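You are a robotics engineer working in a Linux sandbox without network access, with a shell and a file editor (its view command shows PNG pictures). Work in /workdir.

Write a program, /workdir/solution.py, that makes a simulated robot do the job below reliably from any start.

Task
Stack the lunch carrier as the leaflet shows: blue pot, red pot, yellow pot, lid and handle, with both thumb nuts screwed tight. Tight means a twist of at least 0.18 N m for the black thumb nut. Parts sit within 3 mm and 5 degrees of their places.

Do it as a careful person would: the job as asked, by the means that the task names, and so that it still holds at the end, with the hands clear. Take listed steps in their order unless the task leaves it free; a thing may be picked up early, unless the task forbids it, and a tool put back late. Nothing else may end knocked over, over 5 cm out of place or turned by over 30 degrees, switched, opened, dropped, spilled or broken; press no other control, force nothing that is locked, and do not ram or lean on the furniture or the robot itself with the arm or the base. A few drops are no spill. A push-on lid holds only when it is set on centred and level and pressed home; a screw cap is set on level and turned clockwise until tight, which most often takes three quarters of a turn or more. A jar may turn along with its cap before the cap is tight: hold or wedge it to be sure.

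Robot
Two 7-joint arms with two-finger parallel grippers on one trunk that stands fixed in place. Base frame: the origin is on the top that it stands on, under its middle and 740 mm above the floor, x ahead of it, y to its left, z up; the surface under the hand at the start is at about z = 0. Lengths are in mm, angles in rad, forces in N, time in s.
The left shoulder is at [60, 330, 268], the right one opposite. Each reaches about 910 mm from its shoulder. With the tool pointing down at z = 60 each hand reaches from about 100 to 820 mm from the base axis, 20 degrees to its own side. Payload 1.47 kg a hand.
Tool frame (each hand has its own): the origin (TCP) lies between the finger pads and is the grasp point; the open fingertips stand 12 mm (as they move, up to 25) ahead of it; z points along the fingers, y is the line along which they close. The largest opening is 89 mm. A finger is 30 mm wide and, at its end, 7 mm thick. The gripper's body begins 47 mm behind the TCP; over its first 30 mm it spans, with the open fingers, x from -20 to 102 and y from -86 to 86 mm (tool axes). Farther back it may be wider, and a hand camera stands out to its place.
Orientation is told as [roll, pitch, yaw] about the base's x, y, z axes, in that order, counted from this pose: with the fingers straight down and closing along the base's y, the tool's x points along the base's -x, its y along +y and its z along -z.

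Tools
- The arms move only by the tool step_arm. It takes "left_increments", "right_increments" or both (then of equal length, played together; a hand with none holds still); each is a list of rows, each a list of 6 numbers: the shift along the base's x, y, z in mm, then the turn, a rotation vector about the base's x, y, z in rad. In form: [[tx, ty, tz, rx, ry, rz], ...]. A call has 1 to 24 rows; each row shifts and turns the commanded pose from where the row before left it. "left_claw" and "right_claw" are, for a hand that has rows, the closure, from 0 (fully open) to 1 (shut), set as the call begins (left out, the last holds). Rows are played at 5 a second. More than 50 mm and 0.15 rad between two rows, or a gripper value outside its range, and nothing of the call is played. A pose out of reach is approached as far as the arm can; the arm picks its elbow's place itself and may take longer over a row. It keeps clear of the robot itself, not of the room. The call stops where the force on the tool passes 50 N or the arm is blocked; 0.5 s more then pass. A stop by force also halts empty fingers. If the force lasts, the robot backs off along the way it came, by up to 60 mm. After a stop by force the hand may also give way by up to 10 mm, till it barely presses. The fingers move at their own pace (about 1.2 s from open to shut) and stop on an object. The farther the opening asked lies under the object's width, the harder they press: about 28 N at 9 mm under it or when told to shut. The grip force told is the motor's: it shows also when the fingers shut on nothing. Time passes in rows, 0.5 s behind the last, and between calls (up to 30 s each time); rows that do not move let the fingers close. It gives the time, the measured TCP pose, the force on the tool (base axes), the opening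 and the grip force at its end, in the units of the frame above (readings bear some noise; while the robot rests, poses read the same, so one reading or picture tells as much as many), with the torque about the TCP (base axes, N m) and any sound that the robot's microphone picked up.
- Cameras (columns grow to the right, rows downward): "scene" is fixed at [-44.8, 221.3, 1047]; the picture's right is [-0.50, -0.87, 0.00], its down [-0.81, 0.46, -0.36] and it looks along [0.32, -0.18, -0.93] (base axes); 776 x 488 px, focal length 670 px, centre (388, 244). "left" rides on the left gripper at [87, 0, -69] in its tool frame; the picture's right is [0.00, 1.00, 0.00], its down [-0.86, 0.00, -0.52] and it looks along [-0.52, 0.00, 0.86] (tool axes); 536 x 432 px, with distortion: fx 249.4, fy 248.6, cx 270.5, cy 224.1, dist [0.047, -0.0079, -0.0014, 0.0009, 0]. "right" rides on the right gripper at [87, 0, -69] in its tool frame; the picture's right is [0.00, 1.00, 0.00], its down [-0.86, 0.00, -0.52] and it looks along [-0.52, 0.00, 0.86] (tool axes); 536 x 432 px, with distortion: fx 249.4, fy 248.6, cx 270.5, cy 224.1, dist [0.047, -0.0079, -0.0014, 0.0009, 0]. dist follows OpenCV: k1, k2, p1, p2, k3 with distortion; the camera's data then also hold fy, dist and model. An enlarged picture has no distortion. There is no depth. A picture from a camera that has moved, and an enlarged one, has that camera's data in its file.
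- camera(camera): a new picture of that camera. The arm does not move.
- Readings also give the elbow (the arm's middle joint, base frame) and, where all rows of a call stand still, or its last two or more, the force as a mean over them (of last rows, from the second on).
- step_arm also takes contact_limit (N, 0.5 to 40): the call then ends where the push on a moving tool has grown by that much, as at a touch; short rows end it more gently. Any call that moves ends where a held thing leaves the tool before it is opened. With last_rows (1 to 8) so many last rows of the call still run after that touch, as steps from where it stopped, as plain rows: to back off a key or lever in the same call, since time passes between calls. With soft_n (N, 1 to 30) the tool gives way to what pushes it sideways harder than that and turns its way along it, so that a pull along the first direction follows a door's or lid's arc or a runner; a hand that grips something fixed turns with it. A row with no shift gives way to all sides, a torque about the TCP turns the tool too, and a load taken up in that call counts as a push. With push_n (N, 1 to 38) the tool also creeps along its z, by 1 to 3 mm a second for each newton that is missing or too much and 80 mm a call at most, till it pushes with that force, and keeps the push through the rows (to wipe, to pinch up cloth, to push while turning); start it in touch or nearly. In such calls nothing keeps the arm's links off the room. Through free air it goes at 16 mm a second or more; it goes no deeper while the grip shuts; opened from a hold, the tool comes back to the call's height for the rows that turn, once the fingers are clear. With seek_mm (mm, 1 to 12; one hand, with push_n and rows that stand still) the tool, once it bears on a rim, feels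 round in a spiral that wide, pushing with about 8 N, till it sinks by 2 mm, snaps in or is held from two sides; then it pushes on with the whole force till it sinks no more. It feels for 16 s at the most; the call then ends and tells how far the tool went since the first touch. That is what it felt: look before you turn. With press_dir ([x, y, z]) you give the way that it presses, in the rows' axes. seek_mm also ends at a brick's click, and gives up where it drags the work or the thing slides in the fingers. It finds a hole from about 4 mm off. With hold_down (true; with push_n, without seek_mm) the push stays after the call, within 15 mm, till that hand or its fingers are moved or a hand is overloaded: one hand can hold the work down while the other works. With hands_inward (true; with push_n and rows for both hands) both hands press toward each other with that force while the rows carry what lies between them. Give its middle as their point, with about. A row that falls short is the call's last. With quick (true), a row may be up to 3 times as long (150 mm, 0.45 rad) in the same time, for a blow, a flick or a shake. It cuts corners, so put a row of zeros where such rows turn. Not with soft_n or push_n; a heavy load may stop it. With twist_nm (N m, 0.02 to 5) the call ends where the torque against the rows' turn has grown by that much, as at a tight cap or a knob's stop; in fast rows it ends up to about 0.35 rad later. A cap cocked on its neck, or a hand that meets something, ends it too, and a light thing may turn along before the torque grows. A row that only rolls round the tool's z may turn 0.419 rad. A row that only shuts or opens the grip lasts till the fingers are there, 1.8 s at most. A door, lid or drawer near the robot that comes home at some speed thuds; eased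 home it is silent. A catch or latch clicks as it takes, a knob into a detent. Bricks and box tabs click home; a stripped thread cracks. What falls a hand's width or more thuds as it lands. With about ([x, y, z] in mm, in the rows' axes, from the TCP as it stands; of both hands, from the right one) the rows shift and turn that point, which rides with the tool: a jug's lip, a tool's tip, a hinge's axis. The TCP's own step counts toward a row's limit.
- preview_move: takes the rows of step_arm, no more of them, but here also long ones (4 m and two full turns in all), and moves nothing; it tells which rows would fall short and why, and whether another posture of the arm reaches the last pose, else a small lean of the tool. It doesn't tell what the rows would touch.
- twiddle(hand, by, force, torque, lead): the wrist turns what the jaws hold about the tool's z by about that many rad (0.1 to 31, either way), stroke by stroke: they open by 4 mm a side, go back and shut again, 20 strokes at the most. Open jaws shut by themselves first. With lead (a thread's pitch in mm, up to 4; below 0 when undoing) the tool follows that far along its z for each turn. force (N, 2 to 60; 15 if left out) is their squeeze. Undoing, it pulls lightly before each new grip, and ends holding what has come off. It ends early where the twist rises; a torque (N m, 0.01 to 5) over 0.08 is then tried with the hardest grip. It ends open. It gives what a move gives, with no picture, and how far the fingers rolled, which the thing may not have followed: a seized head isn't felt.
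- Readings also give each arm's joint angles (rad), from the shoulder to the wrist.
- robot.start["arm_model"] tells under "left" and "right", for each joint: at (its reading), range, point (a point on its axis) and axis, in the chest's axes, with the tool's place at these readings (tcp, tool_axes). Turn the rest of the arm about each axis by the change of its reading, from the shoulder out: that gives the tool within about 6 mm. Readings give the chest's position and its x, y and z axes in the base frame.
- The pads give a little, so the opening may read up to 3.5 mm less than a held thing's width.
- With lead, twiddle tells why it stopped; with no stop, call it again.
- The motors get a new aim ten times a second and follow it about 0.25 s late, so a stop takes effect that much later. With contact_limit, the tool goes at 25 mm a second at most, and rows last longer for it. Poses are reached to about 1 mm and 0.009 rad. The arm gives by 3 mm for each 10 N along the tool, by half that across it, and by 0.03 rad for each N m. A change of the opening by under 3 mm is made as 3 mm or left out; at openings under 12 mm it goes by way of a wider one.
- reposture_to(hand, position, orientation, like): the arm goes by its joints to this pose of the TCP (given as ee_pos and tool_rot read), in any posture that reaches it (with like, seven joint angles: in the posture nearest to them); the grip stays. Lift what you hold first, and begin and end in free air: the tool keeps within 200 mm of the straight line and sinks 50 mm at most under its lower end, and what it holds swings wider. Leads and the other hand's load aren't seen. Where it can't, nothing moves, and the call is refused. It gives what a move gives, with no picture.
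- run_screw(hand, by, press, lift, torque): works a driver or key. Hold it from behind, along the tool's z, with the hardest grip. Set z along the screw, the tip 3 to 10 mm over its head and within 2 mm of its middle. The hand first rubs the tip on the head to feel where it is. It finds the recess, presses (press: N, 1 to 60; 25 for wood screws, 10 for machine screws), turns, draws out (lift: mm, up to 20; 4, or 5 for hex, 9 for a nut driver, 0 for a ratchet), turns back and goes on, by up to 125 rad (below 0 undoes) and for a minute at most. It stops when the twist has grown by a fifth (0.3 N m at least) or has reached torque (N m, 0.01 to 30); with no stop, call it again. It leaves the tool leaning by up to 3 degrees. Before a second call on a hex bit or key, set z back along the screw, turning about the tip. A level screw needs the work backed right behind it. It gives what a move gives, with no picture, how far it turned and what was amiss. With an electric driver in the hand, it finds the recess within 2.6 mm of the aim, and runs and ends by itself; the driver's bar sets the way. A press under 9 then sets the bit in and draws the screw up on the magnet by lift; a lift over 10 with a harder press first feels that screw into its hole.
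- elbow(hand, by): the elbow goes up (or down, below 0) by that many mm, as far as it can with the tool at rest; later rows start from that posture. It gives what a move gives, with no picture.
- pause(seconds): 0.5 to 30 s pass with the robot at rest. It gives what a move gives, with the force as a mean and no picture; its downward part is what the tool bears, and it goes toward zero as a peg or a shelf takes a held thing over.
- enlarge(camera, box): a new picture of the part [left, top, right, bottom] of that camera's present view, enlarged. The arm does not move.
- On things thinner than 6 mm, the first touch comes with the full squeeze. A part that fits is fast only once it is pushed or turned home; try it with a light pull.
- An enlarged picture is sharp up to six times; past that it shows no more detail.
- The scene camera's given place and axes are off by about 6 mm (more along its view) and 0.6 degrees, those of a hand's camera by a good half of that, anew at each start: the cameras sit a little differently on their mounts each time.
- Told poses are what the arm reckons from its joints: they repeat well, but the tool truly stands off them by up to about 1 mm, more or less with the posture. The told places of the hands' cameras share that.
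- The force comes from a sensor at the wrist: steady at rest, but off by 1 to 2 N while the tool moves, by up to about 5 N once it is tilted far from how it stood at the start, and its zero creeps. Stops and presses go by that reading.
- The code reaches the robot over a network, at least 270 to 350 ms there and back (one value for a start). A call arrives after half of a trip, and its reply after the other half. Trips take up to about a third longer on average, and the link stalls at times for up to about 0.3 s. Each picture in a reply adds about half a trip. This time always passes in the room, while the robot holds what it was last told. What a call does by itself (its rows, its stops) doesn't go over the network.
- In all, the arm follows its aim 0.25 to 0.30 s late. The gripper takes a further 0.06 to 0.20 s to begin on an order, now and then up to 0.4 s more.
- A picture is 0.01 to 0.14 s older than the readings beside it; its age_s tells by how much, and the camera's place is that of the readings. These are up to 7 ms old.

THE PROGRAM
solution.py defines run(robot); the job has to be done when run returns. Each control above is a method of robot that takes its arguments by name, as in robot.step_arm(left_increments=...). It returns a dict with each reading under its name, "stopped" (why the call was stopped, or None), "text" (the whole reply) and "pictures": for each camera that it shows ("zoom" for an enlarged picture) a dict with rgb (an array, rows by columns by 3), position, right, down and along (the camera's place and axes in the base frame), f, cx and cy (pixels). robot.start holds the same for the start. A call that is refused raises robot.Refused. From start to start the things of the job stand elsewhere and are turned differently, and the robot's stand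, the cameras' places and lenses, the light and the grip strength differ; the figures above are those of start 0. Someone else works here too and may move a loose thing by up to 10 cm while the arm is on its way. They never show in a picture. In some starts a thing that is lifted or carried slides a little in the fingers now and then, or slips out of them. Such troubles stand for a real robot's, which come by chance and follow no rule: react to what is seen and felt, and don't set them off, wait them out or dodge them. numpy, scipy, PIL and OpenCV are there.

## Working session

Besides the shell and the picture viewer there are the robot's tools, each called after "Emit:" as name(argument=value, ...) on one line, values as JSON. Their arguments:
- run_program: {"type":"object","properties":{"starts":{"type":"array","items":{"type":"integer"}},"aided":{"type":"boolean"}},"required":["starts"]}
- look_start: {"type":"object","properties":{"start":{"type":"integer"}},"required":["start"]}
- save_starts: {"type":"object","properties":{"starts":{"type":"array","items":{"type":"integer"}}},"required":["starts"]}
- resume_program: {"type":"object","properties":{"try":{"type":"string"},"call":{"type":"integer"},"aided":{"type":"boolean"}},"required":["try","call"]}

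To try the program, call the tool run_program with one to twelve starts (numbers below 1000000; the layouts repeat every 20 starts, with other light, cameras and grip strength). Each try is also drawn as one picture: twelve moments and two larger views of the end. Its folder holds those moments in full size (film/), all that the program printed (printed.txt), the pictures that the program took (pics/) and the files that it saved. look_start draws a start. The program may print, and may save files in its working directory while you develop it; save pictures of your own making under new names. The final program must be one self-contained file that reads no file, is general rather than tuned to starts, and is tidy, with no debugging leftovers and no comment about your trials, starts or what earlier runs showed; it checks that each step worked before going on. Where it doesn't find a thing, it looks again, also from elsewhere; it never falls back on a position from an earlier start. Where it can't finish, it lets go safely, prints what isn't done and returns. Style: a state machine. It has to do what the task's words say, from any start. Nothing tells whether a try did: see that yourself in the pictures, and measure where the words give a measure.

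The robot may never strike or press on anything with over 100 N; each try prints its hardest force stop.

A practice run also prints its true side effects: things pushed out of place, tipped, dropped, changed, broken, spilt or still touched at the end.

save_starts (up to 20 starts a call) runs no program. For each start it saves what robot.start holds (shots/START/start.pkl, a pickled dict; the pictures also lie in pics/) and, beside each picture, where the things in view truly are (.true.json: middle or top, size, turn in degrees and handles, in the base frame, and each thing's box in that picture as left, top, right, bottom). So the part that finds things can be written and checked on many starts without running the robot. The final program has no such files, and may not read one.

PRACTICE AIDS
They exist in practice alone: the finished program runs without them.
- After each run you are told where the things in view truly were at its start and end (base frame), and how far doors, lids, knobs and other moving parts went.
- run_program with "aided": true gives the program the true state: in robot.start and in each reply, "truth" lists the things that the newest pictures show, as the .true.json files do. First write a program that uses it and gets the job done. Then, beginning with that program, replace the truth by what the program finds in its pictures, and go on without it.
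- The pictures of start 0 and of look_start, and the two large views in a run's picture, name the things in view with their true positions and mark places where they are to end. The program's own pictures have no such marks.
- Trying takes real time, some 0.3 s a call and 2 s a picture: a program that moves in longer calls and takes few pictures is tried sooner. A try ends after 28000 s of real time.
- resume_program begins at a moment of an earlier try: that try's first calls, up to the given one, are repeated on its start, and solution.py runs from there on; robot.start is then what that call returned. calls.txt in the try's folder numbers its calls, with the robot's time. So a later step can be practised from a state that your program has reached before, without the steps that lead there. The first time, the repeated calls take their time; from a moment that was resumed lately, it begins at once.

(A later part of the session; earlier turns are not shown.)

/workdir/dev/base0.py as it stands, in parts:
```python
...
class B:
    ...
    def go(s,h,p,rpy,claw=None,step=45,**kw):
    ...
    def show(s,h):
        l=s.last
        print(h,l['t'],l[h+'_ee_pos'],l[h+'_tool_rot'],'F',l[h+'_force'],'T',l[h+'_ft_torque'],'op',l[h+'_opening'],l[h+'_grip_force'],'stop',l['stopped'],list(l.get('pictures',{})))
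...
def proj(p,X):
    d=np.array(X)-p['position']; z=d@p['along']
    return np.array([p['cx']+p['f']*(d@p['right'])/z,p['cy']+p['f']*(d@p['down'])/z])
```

Emit:
run_program(starts=[0], aided=true)

```text
start 0: the program ran to its end; ended at 48 s after 40 calls; force stops 0; side effects: none; picture: runs/003_start0/film.png
truly, at the start (base frame, mm): lunch carrier frame middle [363.0, 185.0, 88.0], turned -141.0 degrees; blue lunch pot middle [421.0, 484.0, 27.0], turned -82.0 degrees; red lunch pot middle [428.0, -59.0, 27.0], turned -91.0 degrees; yellow lunch pot middle [276.0, 464.0, 27.0], turned -82.0 degrees; white lunch pot lid middle [281.0, -27.0, 21.0], turned -91.0 degrees; carrying handle middle [372.0, -186.0, 41.0], turned -1.0 degrees; black thumb nut middle [185.0, -162.0, 8.0], turned -170.0 degrees; black thumb nut middle [290.0, -126.0, 13.0], turned 79.0 degrees; lunch carrier leaflet middle [635.0, 192.0, 133.0], turned -91.0 degrees; brown parts tray middle [355.0, -87.0, 9.0], turned -91.0 degrees; brown parts tray middle [349.0, 474.0, 7.0], turned -82.0 degrees
truly, at the end (base frame, mm): lunch carrier frame middle [363.0, 185.0, 88.0], turned -141.0 degrees; blue lunch pot middle [421.0, 484.0, 27.0], turned -82.0 degrees; red lunch pot middle [428.0, -59.0, 27.0], turned -91.0 degrees; yellow lunch pot middle [276.0, 464.0, 27.0], turned -82.0 degrees; white lunch pot lid middle [281.0, -27.0, 21.0], turned -91.0 degrees; carrying handle middle [372.0, -186.0, 41.0], turned -1.0 degrees; black thumb nut middle [185.0, -162.0, 8.0], turned -170.0 degrees; black thumb nut middle [290.0, -126.0, 13.0], turned 79.0 degrees; brown parts tray middle [355.0, -87.0, 9.0], turned -91.0 degrees; brown parts tray middle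 [349.0, 474.0, 7.0], turned -82.0 degrees
-0.002, -0.003] F [0.2, 0.0, 0.2] T [-0.01, 0.01, 0.0] op 88.8 0.1 stop None []
right 24.4 [428.2, -59.2, 200.4] [-0.002, 0.002, 0.0] F [-0.1, -0.1, 0.2] T [0.01, -0.03, 0.0] op 88.8 0.0 stop None []
right 25.9 [428.5, -58.6, 129.5] [0.0, 0.0, 0.0] F [0.0, -0.2, 0.0] T [0.04, 0.0, 0.01] op 88.8 0.2 stop None []
red {'position': array([342.1, -58.4, 199.7]), 'right': array([ 7.e-04,  1.e+00, -2.e-04]), 'down': array([ 8.556e-01, -5.000e-04,  5.177e-01]), 'along': array([ 5.177e-01, -5.000e-04, -8.556e-01]), 'f': 520.5, 'cx': 271.3, 'cy': 259.7, 'age_s': 0.018, 'rgb': (434, 536, 3)}
right 28.8 [279.8, -27.3, 200.0] [0.0, -0.002, 0.0] F [-0.2, -0.2, 0.0] T [0.03, -0.02, 0.0] op 88.8 0.0 stop None []
right 30.1 [280.8, -27.0, 129.9] [-0.002, 0.002, 0.0] F [0.1, -0.1, 0.1] T [0.01, 0.02, 0.01] op 88.8 0.1 stop None []
lid {'position': array([194.6, -26.5, 200.3]), 'right': array([ 6.e-04,  1.e+00, -1.e-04]), 'down': array([ 8.556e-01, -4.000e-04,  5.175e-01]), 'along': array([ 5.175e-01, -4.000e-04, -8.556e-01]), 'f': 673.7, 'cx': 269.4, 'cy': 280.9, 'age_s': 0.032, 'rgb': (434, 536, 3)}
right 33.9 [371.8, -185.2, 200.1] [0.0, 0.0, 0.0] F [0.1, 0.0, 0.0] T [0.01, 0.0, 0.0] op 88.8 0.0 stop None []
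right 35.2 [371.2, -184.9, 129.9] [0.0, 0.002, 0.0] F [-0.2, -0.1, 0.0] T [0.02, -0.04, 0.01] op 88.8 0.0 stop None []
handle {'position': array([ 285.3, -184.7,  199.8]), 'right': array([6.e-04, 1.e+00, 1.e-04]), 'down': array([ 8.558e-01, -7.000e-04,  5.173e-01]), 'along': array([ 5.173e-01, -2.000e-04, -8.558e-01]), 'f': 520.4, 'cx': 273.2, 'cy': 239.2, 'age_s': 0.041, 'rgb': (434, 536, 3)}
right 40.3 [370.6, -212.0, 140.0] [-0.003, 0.003, 1.36] F [-0.3, 0.0, -0.2] T [0.0, -0.04, 0.0] op 88.8 0.1 stop None []
handleside {'position': array([ 352.7, -296.3,  210.5]), 'right': array([-0.9777,  0.2101, -0.0034]), 'down': array([0.1786, 0.8392, 0.5138]), 'along': array([ 0.1108,  0.5018, -0.8579]), 'f': 520.4, 'cx': 257.2, 'cy': 194.2, 'age_s': 0.033, 'rgb': (434, 536, 3)}
right 44.6 [288.3, -122.4, 200.3] [-0.002, 0.007, -0.143] F [-0.1, 0.0, -0.1] T [0.0, -0.02, 0.0] op 88.8 0.1 stop None []
right 46.7 [288.5, -121.1, 130.7] [0.0, 0.006, -0.141] F [-0.2, -0.2, -0.1] T [0.04, -0.03, 0.0] op 88.8 0.0 stop None []
nut {'position': array([ 203.6, -108.5,  201.1]), 'right': array([ 0.1419,  0.9899, -0.0016]), 'down': array([ 0.8496, -0.121 ,  0.5134]), 'along': array([ 0.508 , -0.0742, -0.8582]), 'f': 1487.6, 'cx': 306.7, 'cy': 372.4, 'age_s': 0.013, 'rgb': (434, 536, 3)}
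```

```bash
cd /workdir; ls runs/003_start0 runs/003_start0/pics | head -80; head -c 3500 runs/003_start0/printed.txt; cat > dev/mont.py <<'E'
import sys,cv2,numpy as np
out,cols,scale=sys.argv[1],int(sys.argv[2]),float(sys.argv[3])
ims=[cv2.imread(f) for f in sys.argv[4:]]
H=max(i.shape[0] for i in ims);W=max(i.shape[1] for i in ims)
t=[]
for f,i in zip(sys.argv[4:],ims):
    c=np.zeros((H,W,3),np.uint8);c[:i.shape[0],:i.shape[1]]=i
    c=cv2.resize(c,None,fx=scale,fy=scale,interpolation=cv2.INTER_AREA if scale<1 else cv2.INTER_CUBIC)
    cv2.putText(c,'/'.join(f.split('/')[1:]).replace('pics/','')[-34:-4],(4,14),0,.45,(0,255,0),1);t.append(c)
while len(t)%cols:t.append(t[0]*0)
cv2.imwrite(out,np.vstack([np.hstack(t[j:j+cols]) for j in range(0,len(t),cols)]))
E
cd runs/003_start0; cd /workdir; python3 dev/mont.py tmp/a.png 3 1 runs/003_start0/x_*.png
```

```text
runs/003_start0:
calls.txt
film
film.png
pics
printed.txt
solution.py
x_blue.png
x_bluetop.png
x_frame.png
x_handle.png
x_handleside.png
x_leaflet.png
x_lid.png
x_nut.png
x_red.png
x_yellow.png
x_yellowtop.png

runs/003_start0/pics:
000_left.json
000_left.png
000_right.json
000_right.png
000_scene.json
000_scene.png
002_left.json
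002_left.png
003_zoom.json
003_zoom.png
005_left.json
005_left.png
007_zoom.json
007_zoom.png
010_left.json
010_left.png
012_zoom.json
012_zoom.png
014_left.json
014_left.png
015_zoom.json
015_zoom.png
019_left.json
019_left.png
020_zoom.json
020_zoom.png
022_left.json
022_left.png
023_zoom.json
023_zoom.png
029_right.json
029_right.png
030_zoom.json
030_zoom.png
033_right.json
033_right.png
034_zoom.json
034_zoom.png
038_right.json
038_right.png
039_zoom.json
039_zoom.png
042_right.json
042_right.png
043_zoom.json
043_zoom.png
048_right.json
048_right.png
049_zoom.json
049_zoom.png
<class 'list'> [{'name': 'lunch carrier frame', 'centre': [363.0, 185.0, 88.0], 'size': [168.0, 120.0, 176.0], 'yaw': -141.0, 'tilt': 0, 'foot_top_z': [0.0, 177.0]}, {'name': 'blue lunch pot', 'centre': [421.0, 484.0, 27.0], 'size': [170.0, 112.0, 44.0], 'yaw': -82.0, 'tilt': 0, 'foot_top_z': [5.0, 49.0]}, {'name': 'red lunch pot', 'centre': [428.0, -59.0, 27.0], 'size': [170.0, 112.0, 44.0], 'yaw': -91.0, 'tilt': 0, 'foot_top_z': [5.0, 49.0]}, {'name': 'yellow lunch pot', 'centre': [276.0, 464.0, 27.0], 'size': [170.0, 112.0, 44.0], 'yaw': -82.0, 'tilt': 0, 'foot_top_z': [5.0, 49.0]}, {'name': 'white lunch 
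left 1.7 [329.6, 190.0, 380.2] [0.0, -0.602, -0.002] F [0.0, 0.2, -0.1] T [0.0, 0.0, -0.01] op 88.8 0.0 stop None []
t: 1.7
left_ee_pos: [329.6, 190.0, 380.2]
left_tool_rot: [0.0, -0.602, -0.002]
left_force: [0.0, 0.2, -0.1]
left_ft_torque: [0.0, 0.0, -0.01]
left_opening: 88.8
left_grip_force: 0.0
left_joint angles: [1.061, -1.019, -0.155, 2.527, -0.641, 1.295, -2.114]
left_elbow: [-40.9, 527.9, 466.2]
right_ee_pos: [378.0, -102.4, 353.0]
right_tool_rot: [0.0, 0.0, 0.0]
right_force: [-0.1, -0.1, 0.0]
right_ft_torque: [0.02, -0.02, 0.0]
right_opening: 88.8
right_grip_force: 0.1
right_joint angles: [0.935, -0.305, -0.262, 1.983, -0.079, 1.454, -2.447]
right_elbow: [47.1, -370.0, 562.9]
left joints allow a turn about the tool's z of: [1.222, -6.283]
chest position: [0.0, -0.1, 267.9]
chest axes: [[1.0, 0.0001, 0.0], [-0.0001, 1.0, 0.0], [0.0, 0.0, 1.0]]
leaflet {'position': array([220.2, 190.3, 389.4]), 'right': array([0.0015, 1.    , 0.    ]), 'down': array([ 4.163e-01, -7.000e-04,  9.092e-01]), 'along': array([ 0.9092, -0.0015, -0.4163]), 'f': 453.0, 'cx': 267.5, 'cy': 273.2, 'age_s': 0.039, 'rgb': (434, 536, 3)}
1.82 times; it has an f, cx and cy of its own
left 4.8 [330.4, 190.1, 300.1] [-0.004, 0.0, -0.002] F [0.0, 0.1, 0.1] T [-0.03, -0.02, 0.0] op 88.8 0.1 stop None []
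frame {'position': array([244.1, 190.9, 369.9]), 'right': array([ 0.0028,  1.    , -0.0035]), 'down': array([ 8.544e-01, -5.000e-04,  5.197e-01]), 'along': array([ 0.5197, -0.0046, -0.8544]), 'f': 613.7, 'cx': 279.0, 'cy': 306.5, 'age_s': 0.031, 'rgb': (434, 536, 3)}
left 8.1 [298.8, 471.1, 259.2] [-0.005, -0.002, -0.002] F [-0.4, 0.4, -0.1] T [-0.02, -0.05, 0.0] op 88.8 0.0 stop None []
left 9.8 [421.2, 484.1, 130.3] [0.0, 0.005, -0.002] F [-0.1, -0.3, 0.0] T [0.02, -0.02, 0.01] op 88.8 0.1 stop None []
blue {'position': array([334.9, 483.8, 199.3]), 'right': array([ 2.4e-03,  1.0e+00, -7.0e-04]), 'down': array([ 0.8559, -0.0017,  0.5172]), 'along': array([ 0.5172, -0.0018, -0.8559]), 'f': 520.5, 'cx': 267.3, 'cy': 257.5, 'age_s': 0.036, 'rgb': (434, 536, 3)}
left 12.7 [510.6, 484.4, 170.2] [0.0, 0.499, 0.002] F [-0.2, -0.3, 0.0] T [0.02, -0.04, -0.03] op 88.8 0.1 stop None []
bluetop {'position': array([468.3, 484.6, 273. ]), 'right': array([-8.e-04,  1.e+00, -5.e-04]), 'down': array([9.99e-01, 9.00e-04, 4.59e-02]), 'along': array([ 4.59e-02, -5.00e-04, -9.99e-01]), 'f': 520.7, 'cx': 269.3, 'cy': 341.3, 'age_s': 0.042, 'rgb': (434, 536, 3)}
left 15.4 [420.2, 483.5, 200.1] [0.004, 0.0, -0.002] F [0.0, 0.2, 0.0] T [-0.03, 0.0, 0.0] op 88.8 0.0 stop None []
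left 17.1 [276.0, 463.5, 130.3] [0.002, -0.003, 0.0] F [0.2, 0.1, 0.1] T [-0.02, 0.03, 0.01] op 88.8 0.1 stop None []
yellow {'position': array([190.5, 463.8, 200.2]), 'right': array([-2.e-04,  1.e+00,  2.e-04]), 'down': array([8.557e-01, 1.000e-04, 5.174e-01]), 'along': array([ 5.174e-01,  3.000e-04, -8.557e-01
```

View /workdir/tmp/a.png

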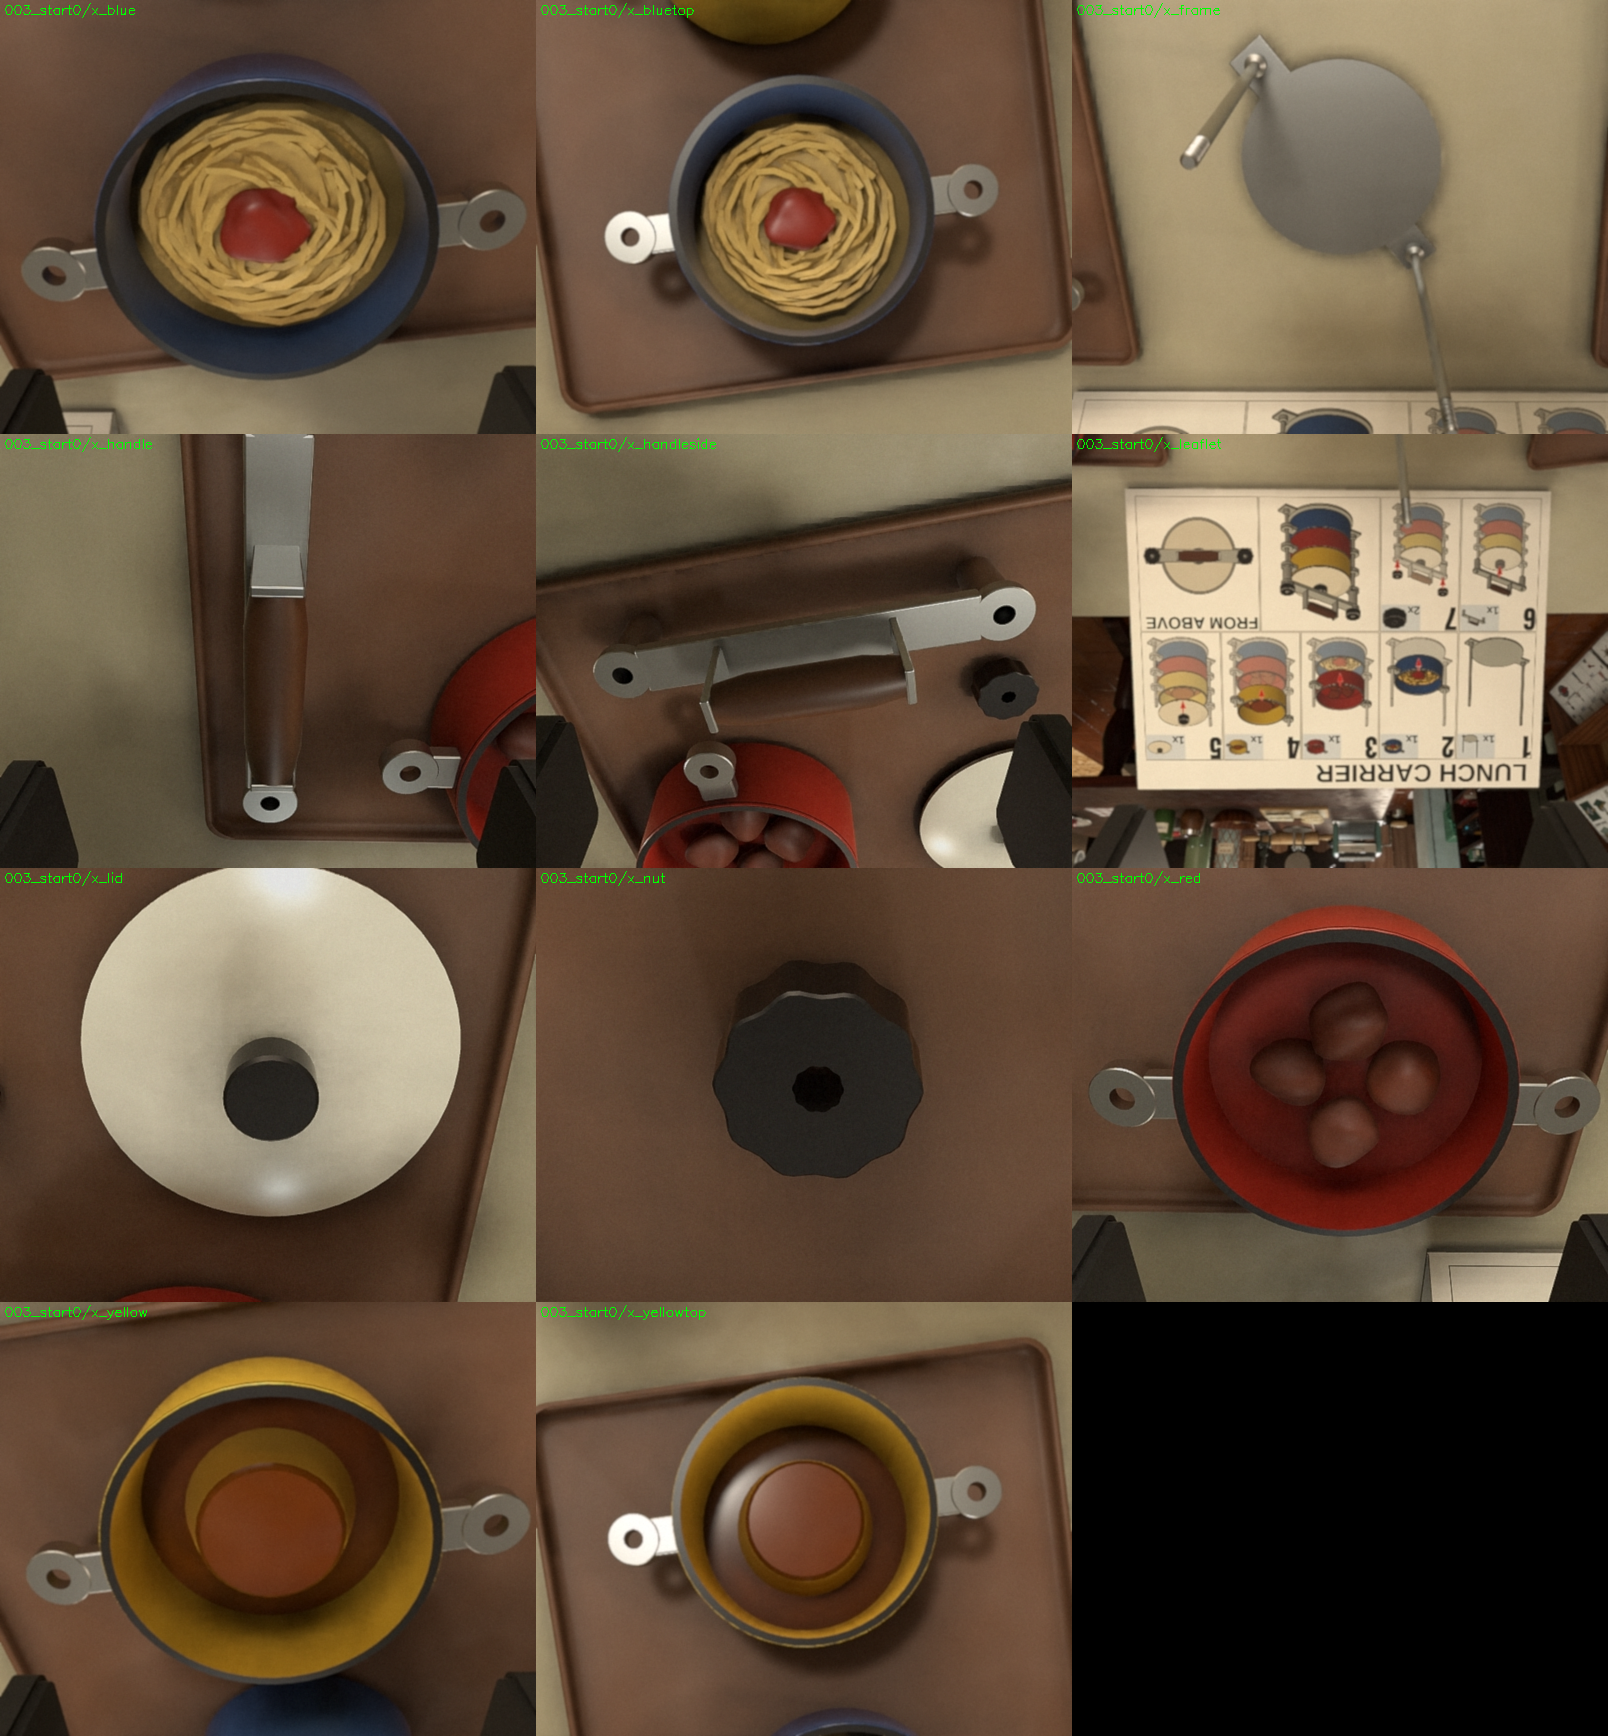

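```bash
cd /workdir; cat dev/base0.py > solution.py; cat >> solution.py <<'E'
def run(robot):
    b=B(robot)
    T={t['name']:t for t in robot.start['truth']}
    sc=robot.start['pictures']['scene']
    def zs(name,X,half):
        u=proj(sc,X)
        z=robot.enlarge(camera='scene',box=[int(max(0,u[0]-half)),int(max(0,u[1]-half*.63)),int(min(776,u[0]+half)),int(min(488,u[1]+half*.63))])
        cv2.imwrite(f'x_{name}.png',z['pictures']['zoom']['rgb'][:,:,::-1])
    zs('handle',T['carrying handle']['centre'],100)
    zs('red',T['red lunch pot']['centre'],75)
    zs('lid',T['white lunch pot lid']['centre'],65)
    zs('nut',T['black thumb nut']['centre'],40)
    f=T['lunch carrier frame']; a=np.radians(f['yaw']); d=np.array([np.cos(a),np.sin(a),0])
    c=np.array(f['centre'])
    zs('frame',c,120)
    def shot(h,name,X,half):
        r=robot.camera(camera=h); p=r['pictures'][h]
        u=proj(p,X)
        z=robot.enlarge(camera=h,box=[int(max(0,u[0]-half)),int(max(0,u[1]-half*.8)),int(min(536,u[0]+half)),int(min(432,u[1]+half*.8))])
        cv2.imwrite(f'y_{name}.png',z['pictures']['zoom']['rgb'][:,:,::-1])
    tip=c+d*74; tip[2]=170
    b.go('left',[tip[0]-20,tip[1],300],[0,-0.5,0])
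    b.go('left',[tip[0]-30,tip[1],225],[0,-0.5,0])
    shot('left','tip',tip,45)
    b.go('left',[tip[0]-40,tip[1],240],[0,-0.2,0])
    shot('left','foot',[tip[0],tip[1],8],45)
    b.go('left',[350,60,300],[0,-0.5,0])
    L=np.array(T['lunch carrier leaflet']['centre'])
    shot('left','leaf1',L+[-30,130,-50],70)
    shot('left','leaf2',L+[-30,-50,-50],70)
E
```

```text
(no output)
```

Emit:
run_program(starts=[9], aided=true)

```text
start 9: the program ran to its end; ended at 13 s after 17 calls; force stops 0; side effects: none; picture: runs/004_start9/film.png
truly, at the start (base frame, mm): lunch carrier frame middle [339.0, 104.0, 88.0], turned -179.0 degrees; blue lunch pot middle [371.0, 349.0, 27.0], turned -98.0 degrees; red lunch pot middle [393.0, -135.0, 27.0], turned -90.0 degrees; yellow lunch pot middle [226.0, 368.0, 27.0], turned -98.0 degrees; white lunch pot lid middle [245.0, -107.0, 21.0], turned -90.0 degrees; carrying handle middle [340.0, -263.0, 41.0], turned 0.0 degrees; black thumb nut middle [189.0, -274.0, 13.0], turned -116.0 degrees; lunch carrier leaflet middle [585.0, 95.0, 133.0], turned -90.0 degrees; brown parts tray middle [320.0, -165.0, 9.0], turned -90.0 degrees; brown parts tray middle [299.0, 358.0, 7.0], turned -98.0 degrees
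truly, at the end (base frame, mm): lunch carrier frame middle [339.0, 104.0, 88.0], turned -179.0 degrees; blue lunch pot middle [371.0, 349.0, 27.0], turned -98.0 degrees; red lunch pot middle [393.0, -135.0, 27.0], turned -90.0 degrees; white lunch pot lid middle [245.0, -107.0, 21.0], turned -90.0 degrees; carrying handle middle [340.0, -263.0, 41.0], turned 0.0 degrees; black thumb nut middle [189.0, -274.0, 13.0], turned -116.0 degrees; lunch carrier leaflet middle [585.0, 95.0, 133.0], turned -90.0 degrees; brown parts tray middle [320.0, -165.0, 9.0], turned -90.0 degrees; brown parts tray middle [299.0, 358.0, 7.0], turned -98.0 degrees
left 4.3 [244.8, 103.3, 299.6] [-0.001, -0.503, 0.005] F [-1.2, 0.9, 0.8] T [-0.13, -0.07, -0.08] op 88.8 0.0 stop None []
left 5.6 [234.8, 102.9, 224.9] [0.0, -0.501, 0.003] F [-1.2, 1.1, 0.7] T [-0.16, -0.07, -0.1] op 88.8 0.0 stop None []
left 8.1 [224.5, 103.0, 240.1] [-0.003, -0.2, 0.004] F [-0.7, 0.5, 0.3] T [-0.07, -0.08, -0.02] op 88.8 0.0 stop None []
left 10.9 [349.7, 59.8, 300.3] [0.0, -0.499, 0.002] F [-1.3, 1.2, 0.5] T [-0.17, -0.11, -0.11] op 88.8 0.0 stop None []
```

```bash
cd /workdir; python3 dev/mont.py tmp/a.png 2 1 runs/004_start9/x_{handle,red,lid,frame}.png;  python3 dev/mont.py tmp/b.png 2 1 runs/004_start9/y_*.png
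```

```text
(no output)
```

View /workdir/tmp/a.png

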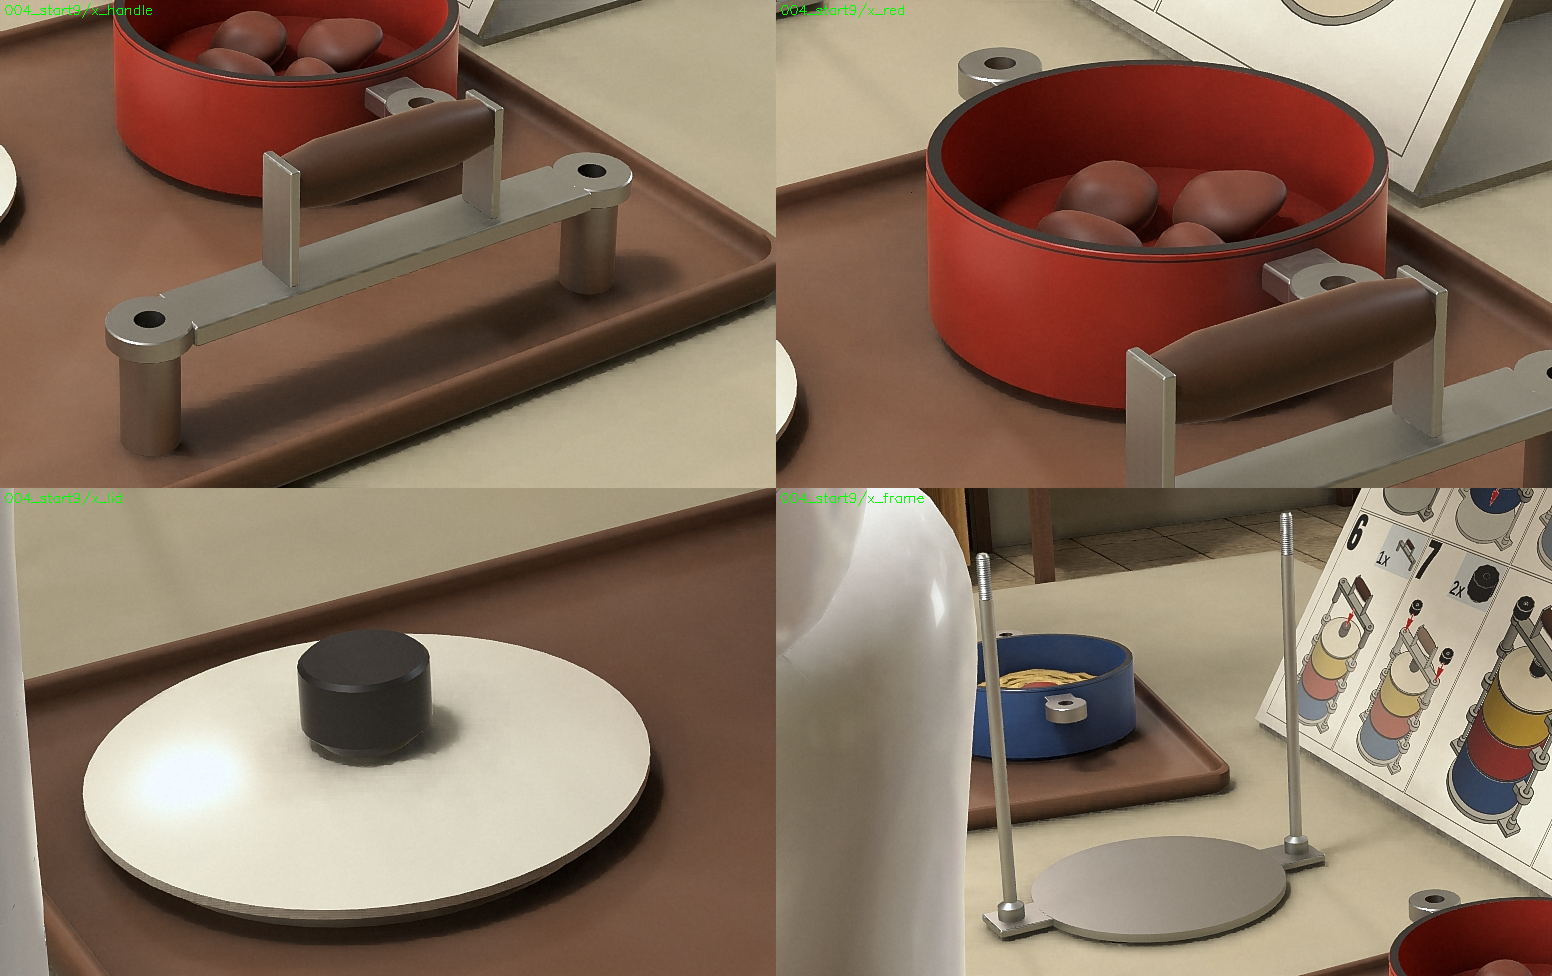

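View /workdir/tmp/b.png

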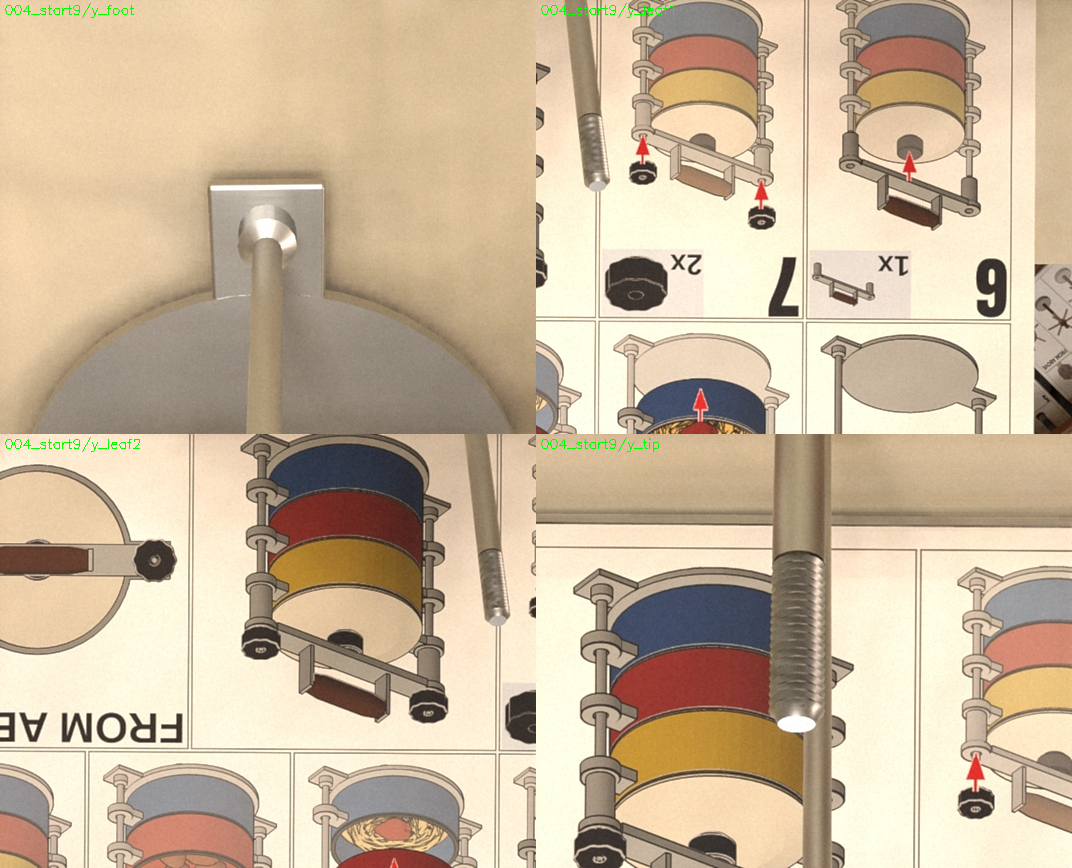

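```bash
cd /workdir; cat dev/base0.py > solution.py; cat >> solution.py <<'E'
def run(robot):
    b=B(robot)
    T={t['name']:t for t in robot.start['truth']}
    sc=robot.start['pictures']['scene']
    def zs(name,X,half):
        u=proj(sc,X)
        z=robot.enlarge(camera='scene',box=[int(max(0,u[0]-half)),int(max(0,u[1]-half*.63)),int(min(776,u[0]+half)),int(min(488,u[1]+half*.63))])
        cv2.imwrite(f'x_{name}.png',z['pictures']['zoom']['rgb'][:,:,::-1])
        print([t for t in z['truth'] if name.split('_')[0] in t['name']])
    def hs(h,name):
        r=robot.camera(camera=h); cv2.imwrite(f'y_{name}.png',r['pictures'][h]['rgb'][:,:,::-1])
    for h,nm,depth in (('left','blue',8),('left','yellow',2),('right','red',8)):
        t=T[nm+' lunch pot']; c=np.array(t['centre']); a=np.radians(t['yaw'])
        yaw=a+np.pi if h=='left' else a
        n=np.array([-np.sin(a),np.cos(a),0])
        g=c-54*n; 
        b.go(h,[g[0],g[1],200],[0,0,yaw],claw=0.75)
        b.go(h,[g[0],g[1],75],[0,0,yaw]); hs(h,nm+'0')
        b.go(h,[g[0],g[1],49-depth],[0,0,yaw],contact_limit=8)
        b.last=robot.step_arm(**{h+'_increments':[[0]*6]*3,h+'_claw':1.0}); b.show(h)
        hs(h,nm+'1'); zs(nm+'_1',c+[0,0,30],130)
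        b.go(h,[g[0],g[1],200],[0,0,yaw],step=20)
        b.last=robot.pause(seconds=1); b.show(h)
        hs(h,nm+'2'); zs(nm+'_2',c+[0,0,170],130)
        b.go(h,[g[0],g[1],260],[0,0,yaw+0.5],step=40)
        b.go(h,[g[0],g[1],200],[0,0,yaw],step=40)
        hs(h,nm+'3'); zs(nm+'_3',c+[0,0,170],130)
        b.go(h,[g[0],g[1],70],[0,0,yaw],step=40)
        b.go(h,[g[0],g[1],49-depth],[0,0,yaw],contact_limit=5)
        b.last=robot.step_arm(**{h+'_increments':[[0]*6]*3,h+'_claw':.75}); b.show(h)
        b.go(h,[g[0],g[1],260],[0,0,yaw],step=40)
    h='right'
    for nm,key,z,yaw in (('handle','carrying handle',68,0),('lid','white lunch pot lid',32,0),('nut','black thumb nut',26,0)):
        c=np.array(T[key]['centre'])
        b.go(h,[c[0],c[1],200],[0,0,yaw],claw=0.45)
        b.go(h,[c[0],c[1],z+40],[0,0,yaw])
        b.go(h,[c[0],c[1],z],[0,0,yaw],contact_limit=8)
        b.last=robot.step_arm(**{h+'_increments':[[0]*6]*3,h+'_claw':1.0}); b.show(h)
        b.go(h,[c[0],c[1],200],[0,0,yaw],step=20)
        b.last=robot.pause(seconds=1); b.show(h)
        hs(h,nm); zs(nm,[c[0],c[1],200],65)
        b.go(h,[c[0],c[1],z+20],[0,0,yaw],step=40)
        b.go(h,[c[0],c[1],z],[0,0,yaw],contact_limit=5)
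        b.last=robot.step_arm(**{h+'_increments':[[0]*6]*3,h+'_claw':.45}); b.show(h)
        b.go(h,[c[0],c[1],200],[0,0,yaw],step=40)
E
```

```text
(no output)
```

Emit:
run_program(starts=[8], aided=true)

```text
start 8: the program ran to its end; ended at 148 s after 93 calls; force stops 0; side effects: none; picture: runs/005_start8/film.png
truly, at the start (base frame, mm): lunch carrier frame middle [350.0, 96.0, 88.0], turned 22.0 degrees; blue lunch pot middle [417.0, 368.0, 27.0], turned -90.0 degrees; red lunch pot middle [446.0, -138.0, 27.0], turned -90.0 degrees; yellow lunch pot middle [264.0, 409.0, 27.0], turned -80.0 degrees; white lunch pot lid middle [298.0, -110.0, 21.0], turned -90.0 degrees; carrying handle middle [393.0, -266.0, 41.0], turned 0.0 degrees; black thumb nut middle [268.0, -218.0, 13.0], turned 167.0 degrees; black thumb nut middle [183.0, -218.0, 8.0], turned 0.0 degrees; brown parts tray middle [373.0, -168.0, 9.0], turned -90.0 degrees; lunch carrier leaflet middle [635.0, 95.0, 133.0], turned -90.0 degrees; brown parts tray middle [344.0, 368.0, 7.0], turned -90.0 degrees
truly, at the end (base frame, mm): lunch carrier frame middle [350.0, 96.0, 88.0], turned 22.0 degrees; blue lunch pot middle [419.0, 368.0, 27.0], turned -90.0 degrees; red lunch pot middle [444.0, -138.0, 27.0], turned -90.0 degrees; yellow lunch pot middle [263.0, 409.0, 27.0], turned -81.0 degrees; white lunch pot lid middle [298.0, -109.0, 21.0], turned -93.0 degrees; carrying handle middle [393.0, -267.0, 41.0], turned 0.0 degrees; black thumb nut middle [267.0, -218.0, 13.0], turned 167.0 degrees; black thumb nut middle [183.0, -218.0, 8.0], turned 0.0 degrees; brown parts tray middle [372.0, -168.0, 9.0], turned -90.0 degrees; brown parts tray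 middle [344.0, 368.0, 7.0], turned -90.0 degrees
002] F [-0.3, -0.2, -1.3] T [0.03, -0.04, 0.0] op 25.9 28.0 stop None []
right 118.5 [298.8, -109.9, 210.6] [0.003, -0.002, -0.002] F [-0.1, -0.2, -1.3] T [0.03, -0.02, -0.01] op 25.9 28.0 stop None []
[{'name': 'white lunch pot lid', 'centre': [297.0, -110.0, 187.0], 'size': [112.0, 112.0, 32.0], 'yaw': -90.0, 'tilt': 0, 'foot_top_z': [171.0, 203.0]}]
right 121.2 [298.7, -110.4, 62.2] [0.002, 0.0, -0.002] F [-0.1, -0.2, -1.0] T [0.03, 0.0, 0.0] op 25.9 28.0 stop None []
right 123.2 [299.1, -109.3, 44.8] [0.003, -0.002, -0.002] F [0.3, -0.2, 0.0] T [0.05, 0.0, -0.01] op 25.9 28.2 stop stopped in row 1 (right hand): the force on the tool changed by as much as was asked; the commanded pose now lies on the row's line, as far along as the tool got []
right 125.1 [298.2, -109.6, 44.6] [0.003, -0.002, -0.002] F [0.1, -0.2, -0.1] T [0.03, 0.01, 0.0] op 48.5 0.1 stop None []
right 126.9 [297.8, -110.3, 212.2] [0.005, -0.002, -0.003] F [0.0, -0.2, -0.4] T [0.02, 0.0, 0.01] op 48.5 0.1 stop None []
right 128.6 [184.1, -218.1, 212.0] [0.007, -0.005, -0.002] F [0.1, -0.1, -0.2] T [0.01, 0.02, 0.0] op 48.5 0.1 stop None []
right 130.3 [183.8, -217.5, 79.2] [0.006, 0.004, -0.002] F [0.0, -0.3, -0.1] T [0.05, 0.0, 0.0] op 48.5 0.0 stop None []
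right 132.1 [184.3, -217.7, 57.0] [0.0, 0.0, -0.002] F [0.1, -0.1, -0.3] T [0.02, 0.01, 0.0] op 48.5 0.1 stop None []
right 134.4 [184.3, -217.8, 56.9] [0.0, 0.0, -0.002] F [0.1, -0.2, -0.2] T [0.03, 0.02, 0.0] op 0.0 22.7 stop None []
right 137.1 [183.5, -217.5, 231.4] [0.002, -0.002, -0.002] F [0.3, -0.1, -0.3] T [0.01, 0.03, 0.0] op 0.0 23.2 stop None []
right 138.9 [183.6, -217.5, 231.0] [0.002, 0.0, -0.002] F [0.0, -0.3, -0.4] T [0.04, 0.0, 0.0] op 0.0 22.7 stop None []
[{'name': 'black thumb nut', 'centre': [267.0, -218.0, 13.0], 'size': [28.0, 28.0, 15.0], 'yaw': 167.0, 'tilt': 0, 'foot_top_z': [5.0, 20.0]}, {'name': 'black thumb nut', 'centre': [183.0, -218.0, 8.0], 'size': [28.0, 28.0, 15.0], 'yaw': 0.0, 'tilt': 0, 'foot_top_z': [0.0, 15.0]}]
right 141.6 [183.6, -218.0, 76.4] [-0.001, 0.003, -0.002] F [0.1, -0.1, -0.3] T [0.02, 0.02, 0.0] op 0.0 22.5 stop None []
right 143.4 [184.2, -217.6, 57.0] [0.0, 0.002, -0.002] F [0.0, -0.2, -0.2] T [0.03, 0.0, 0.01] op 0.0 22.6 stop None []
right 145.6 [184.0, -217.5, 56.7] [0.0, 0.0, -0.002] F [-0.1, -0.1, -0.2] T [0.02, -0.02, 0.0] op 49.2 0.0 stop None []
right 147.5 [183.7, -217.7, 230.9] [0.001, -0.001, -0.002] F [0.1, -0.1, -0.4] T [0.01, 0.01, -0.02] op 49.2 0.0 stop None []
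```

```bash
cd /workdir; sed -e 's/; the commanded pose.*//' -e 's/stop None \[\]//' -e "s/'size.*'yaw'/yaw/" runs/005_start8/printed.txt | head -58 | cut -c1-170; python3 dev/mont.py tmp/a.png 3 1 runs/005_start8/y_{blue1,blue2,yellow2,red2,handle,lid}.png;  python3 dev/mont.py tmp/b.png 3 .7 runs/005_start8/x_{blue_1,blue_2,yellow_2,red_2,handle,lid}.png
```

```text
left 3.1 [362.9, 369.0, 199.8] [0.003, 0.005, 1.569] F [0.0, 0.1, 0.1] T [0.0, 0.0, 0.0] op 21.6 0.0 
left 4.6 [363.6, 368.0, 74.5] [0.004, 0.0, 1.573] F [-0.1, 0.3, 0.2] T [-0.05, 0.0, 0.0] op 21.6 0.0 
left 7.5 [364.2, 367.6, 50.8] [-0.002, 0.0, 1.573] F [-0.9, -0.4, 1.4] T [0.0, 0.03, 0.0] op 21.6 0.1 stop stopped in row 1 (left hand): the force on the tool changed by 
left 9.5 [363.1, 368.2, 51.0] [-0.002, 0.0, 1.573] F [1.0, 0.2, 0.4] T [0.03, -0.03, 0.01] op 7.2 27.8 
[{'name': 'blue lunch pot', 'centre': [415.0, 368.0, 27.0], yaw: -90.0, 'tilt': 0, 'foot_top_z': [5.0, 49.0]}]
left 13.0 [363.0, 367.5, 209.6] [0.003, 0.0, 1.572] F [0.2, 0.0, -2.8] T [0.01, 0.14, -0.01] op 7.2 27.2 
left 14.9 [362.7, 367.6, 210.0] [0.003, 0.0, 1.572] F [0.0, 0.4, -2.7] T [-0.06, 0.12, 0.0] op 7.2 28.1 
[{'name': 'blue lunch pot', 'centre': [414.0, 367.0, 181.0], yaw: -90.0, 'tilt': 5, 'foot_top_z': [154.0, 208.0]}]
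left 17.6 [362.7, 367.6, 269.6] [0.004, 0.003, 2.07] F [0.3, 0.0, -2.5] T [-0.06, 0.15, -0.01] op 6.7 27.2 
left 19.3 [363.4, 367.3, 208.8] [-0.002, 0.002, 1.569] F [0.1, 0.0, -2.5] T [0.0, 0.14, 0.0] op 7.2 27.9 
[{'name': 'blue lunch pot', 'centre': [415.0, 368.0, 180.0], yaw: -90.0, 'tilt': 5, 'foot_top_z': [153.0, 207.0]}]
left 22.1 [362.8, 368.1, 79.5] [-0.002, 0.002, 1.571] F [-0.1, -0.2, -2.6] T [0.04, 0.11, 0.0] op 7.2 28.0 
left 24.1 [363.5, 367.6, 51.8] [-0.007, 0.0, 1.571] F [-0.1, 0.0, -0.4] T [0.06, -0.04, 0.01] op 6.7 28.0 
left 26.0 [363.8, 368.0, 50.8] [0.0, 0.004, 1.571] F [-0.2, -0.2, -0.3] T [0.03, -0.02, 0.0] op 22.3 0.1 
left 28.1 [362.7, 367.6, 269.4] [-0.001, 0.004, 1.572] F [0.2, -0.3, -0.3] T [0.03, 0.04, 0.0] op 22.3 0.1 
left 29.7 [211.2, 399.2, 210.0] [-0.007, 0.005, 1.747] F [0.0, 0.2, 0.1] T [-0.03, 0.0, -0.01] op 22.3 0.0 
left 31.3 [211.5, 399.8, 84.1] [0.0, 0.009, 1.747] F [-0.1, -0.2, -0.1] T [0.03, -0.02, 0.0] op 22.3 0.0 
left 33.8 [211.9, 399.5, 57.2] [-0.001, 0.003, 1.747] F [0.4, -0.5, -0.3] T [0.07, 0.05, 0.0] op 22.3 0.0 
left 35.9 [211.7, 399.7, 57.2] [0.0, 0.002, 1.747] F [-0.1, 0.0, -0.2] T [0.02, 0.01, 0.02] op 6.5 27.8 
[{'name': 'yellow lunch pot', 'centre': [264.0, 409.0, 27.0], yaw: -80.0, 'tilt': 0, 'foot_top_z': [5.0, 49.0]}]
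left 39.5 [211.1, 399.4, 209.5] [0.003, 0.002, 1.745] F [0.2, -0.1, -2.5] T [-0.01, 0.14, -0.01] op 6.5 27.7 
left 41.4 [211.1, 399.4, 209.3] [0.003, 0.002, 1.745] F [0.4, -0.3, -2.5] T [0.02, 0.18, -0.01] op 6.5 27.7 
[{'name': 'yellow lunch pot', 'centre': [262.0, 408.0, 174.0], yaw: -80.0, 'tilt': 5, 'foot_top_z': [147.0, 201.0]}]
left 44.1 [211.5, 399.2, 269.5] [-0.002, 0.004, 2.245] F [0.1, 0.0, -2.6] T [-0.08, 0.12, 0.0] op 6.5 27.8 
left 45.7 [211.0, 399.4, 209.1] [-0.002, 0.002, 1.745] F [0.2, -0.1, -2.5] T [-0.01, 0.16, 0.0] op 6.5 27.9 
[{'name': 'yellow lunch pot', 'centre': [262.0, 408.0, 174.0], yaw: -80.0, 'tilt': 5, 'foot_top_z': [148.0, 201.0]}]
left 48.6 [211.0, 399.7, 79.8] [-0.003, 0.0, 1.747] F [0.1, -0.4, -2.6] T [0.04, 0.13, 0.0] op 6.5 28.3 
left 50.6 [211.6, 400.2, 60.4] [-0.009, 0.002, 1.748] F [0.6, -0.1, -1.2] T [0.05, 0.03, -0.01] op 6.5 27.8 stop stopped in row 1 (left hand): the force on the tool chang
left 52.5 [210.7, 400.1, 60.1] [0.0, 0.002, 1.749] F [0.4, -0.4, -0.4] T [0.05, 0.07, -0.01] op 22.1 0.0 
left 54.6 [210.9, 398.9, 273.4] [-0.002, 0.004, 1.747] F [0.3, -0.3, -0.1] T [0.04, 0.05, 0.0] op 22.1 0.1 
right 57.8 [392.5, -137.6, 199.4] [-0.003, -0.003, -1.573] F [-0.2, -0.3, 0.2] T [0.05, -0.02, 0.0] op 22.1 0.0 
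right 59.3 [393.0, -137.4, 74.8] [-0.005, -0.004, -1.569] F [0.0, -0.4, 0.1] T [0.06, 0.0, 0.0] op 22.1 0.1 
right 62.3 [392.6, -137.6, 47.6] [-0.003, -0.002, -1.571] F [0.2, -0.3, -0.1] T [0.05, 0.03, 0.0] op 22.1 0.1 stop stopped in row 1 (right hand): the force on the tool ch
right 64.4 [393.0, -137.4, 48.0] [-0.002, -0.002, -1.569] F [1.1, -0.2, 0.5] T [0.08, -0.03, -0.01] op 7.2 27.9 
[{'name': 'red lunch pot', 'centre': [445.0, -137.0, 27.0], yaw: -90.0, 'tilt': 0, 'foot_top_z': [5.0, 49.0]}]
right 68.2 [392.1, -138.1, 207.5] [-0.003, 0.0, -1.571] F [-0.4, -0.2, -2.4] T [0.03, 0.09, 0.0] op 7.2 28.5 
right 70.0 [392.5, -137.9, 206.8] [-0.002, 0.0, -1.569] F [-0.1, -0.2, -2.3] T [0.04, 0.11, 0.0] op 7.2 28.4 
[{'name': 'red lunch pot', 'centre': [444.0, -138.0, 179.0], yaw: -90.0, 'tilt': 5, 'foot_top_z': [152.0, 206.0]}]
right 73.0 [392.5, -137.3, 266.9] [0.0, -0.002, -1.07] F [0.2, -0.5, -2.8] T [0.01, 0.1, 0.0] op 7.2 27.6 
right 74.8 [392.4, -137.7, 207.3] [0.002, -0.002, -1.571] F [0.3, -0.3, -2.3] T [0.05, 0.16, 0.0] op 7.2 28.0 
[{'name': 'red lunch pot', 'centre': [445.0, -137.0, 179.0], yaw: -90.0, 'tilt': 5, 'foot_top_z': [152.0, 206.0]}]
right 77.5 [392.2, -138.3, 76.8] [0.002, -0.002, -1.571] F [-0.2, -0.1, -2.1] T [0.01, 0.09, 0.0] op 7.2 27.8 
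right 79.9 [392.0, -137.4, 51.2] [0.003, -0.002, -1.569] F [-0.1, -0.3, -1.0] T [0.04, 0.01, 0.0] op 7.2 28.1 stop stopped in row 1 (right hand): the force on the tool ch
right 81.8 [392.0, -137.3, 51.2] [0.003, -0.002, -1.571] F [0.0, -0.3, 0.0] T [0.04, 0.01, 0.0] op 22.8 0.0 
right 83.9 [392.2, -137.7, 269.3] [0.002, -0.002, -1.571] F [-0.2, -0.3, -0.4] T [0.05, -0.02, 0.01] op 22.8 0.1 
right 87.2 [393.5, -265.8, 209.7] [0.004, 0.0, -0.002] F [0.0, -0.1, -0.2] T [0.02, 0.01, 0.01] op 48.7 0.0 
right 88.7 [393.7, -266.3, 117.6] [0.002, 0.002, -0.004] F [-0.2, -0.3, -0.2] T [0.05, -0.03, 0.01] op 48.7 0.0 
right 91.1 [393.5, -265.9, 78.2] [0.004, 0.0, -0.002] F [-0.1, -0.3, 0.0] T [0.05, -0.01, 0.0] op 48.7 0.0 
right 93.4 [393.3, -266.0, 78.0] [0.004, 0.0, -0.002] F [-0.4, -0.2, -0.2] T [0.06, -0.07, 0.0] op 17.5 28.0 
right 95.7 [393.0, -266.2, 210.0] [0.004, 0.0, -0.002] F [0.0, -0.2, -1.5] T [0.04, -0.01, 0.0] op 17.5 27.1 
right 97.5 [393.1, -266.1, 210.4] [0.004, 0.0, -0.002] F [0.2, -0.3, -1.4] T [0.05, 0.04, 0.0] op 17.5 28.3 
[{'name': 'carrying handle', 'centre': [392.0, -266.0, 174.0], yaw: 0.0, 'tilt': 1, 'foot_top_z': [137.0, 210.0]}]
right 100.1 [393.6, -265.6, 97.5] [0.004, 0.0, -0.002] F [-0.4, -0.5, -1.9] T [0.08, -0.05, 0.0] op 17.5 27.3 
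right 101.8 [393.8, -266.2, 78.1] [0.004, 0.0, -0.002] F [-0.2, -0.5, -1.5] T [0.07, -0.02, 0.0] op 17.5 28.3 
right 103.8 [393.6, -266.0, 78.0] [0.004, 0.0, -0.002] F [-0.1, -0.2, -0.1] T [0.03, -0.01, 0.01] op 48.7 0.1 
right 105.5 [393.4, -265.9, 210.1] [0.004, -0.002, -0.002] F [-0.2, -0.2, -0.1] T [0.03, -0.02, 0.0] op 48.7 0.0 
right 107.7 [298.1, -109.4, 209.9] [0.002, 0.0, -0.002] F [0.1, -0.4, -0.2] T [0.06, 0.02, 0.0] op 48.7 0.0 
right 109.2 [298.6, -110.7, 82.3] [0.0, 0.002, -0.002] F [-0.1, -0.3, -0.3] T [0.05, -0.01, 0.0] op 48.7 0.0 
```

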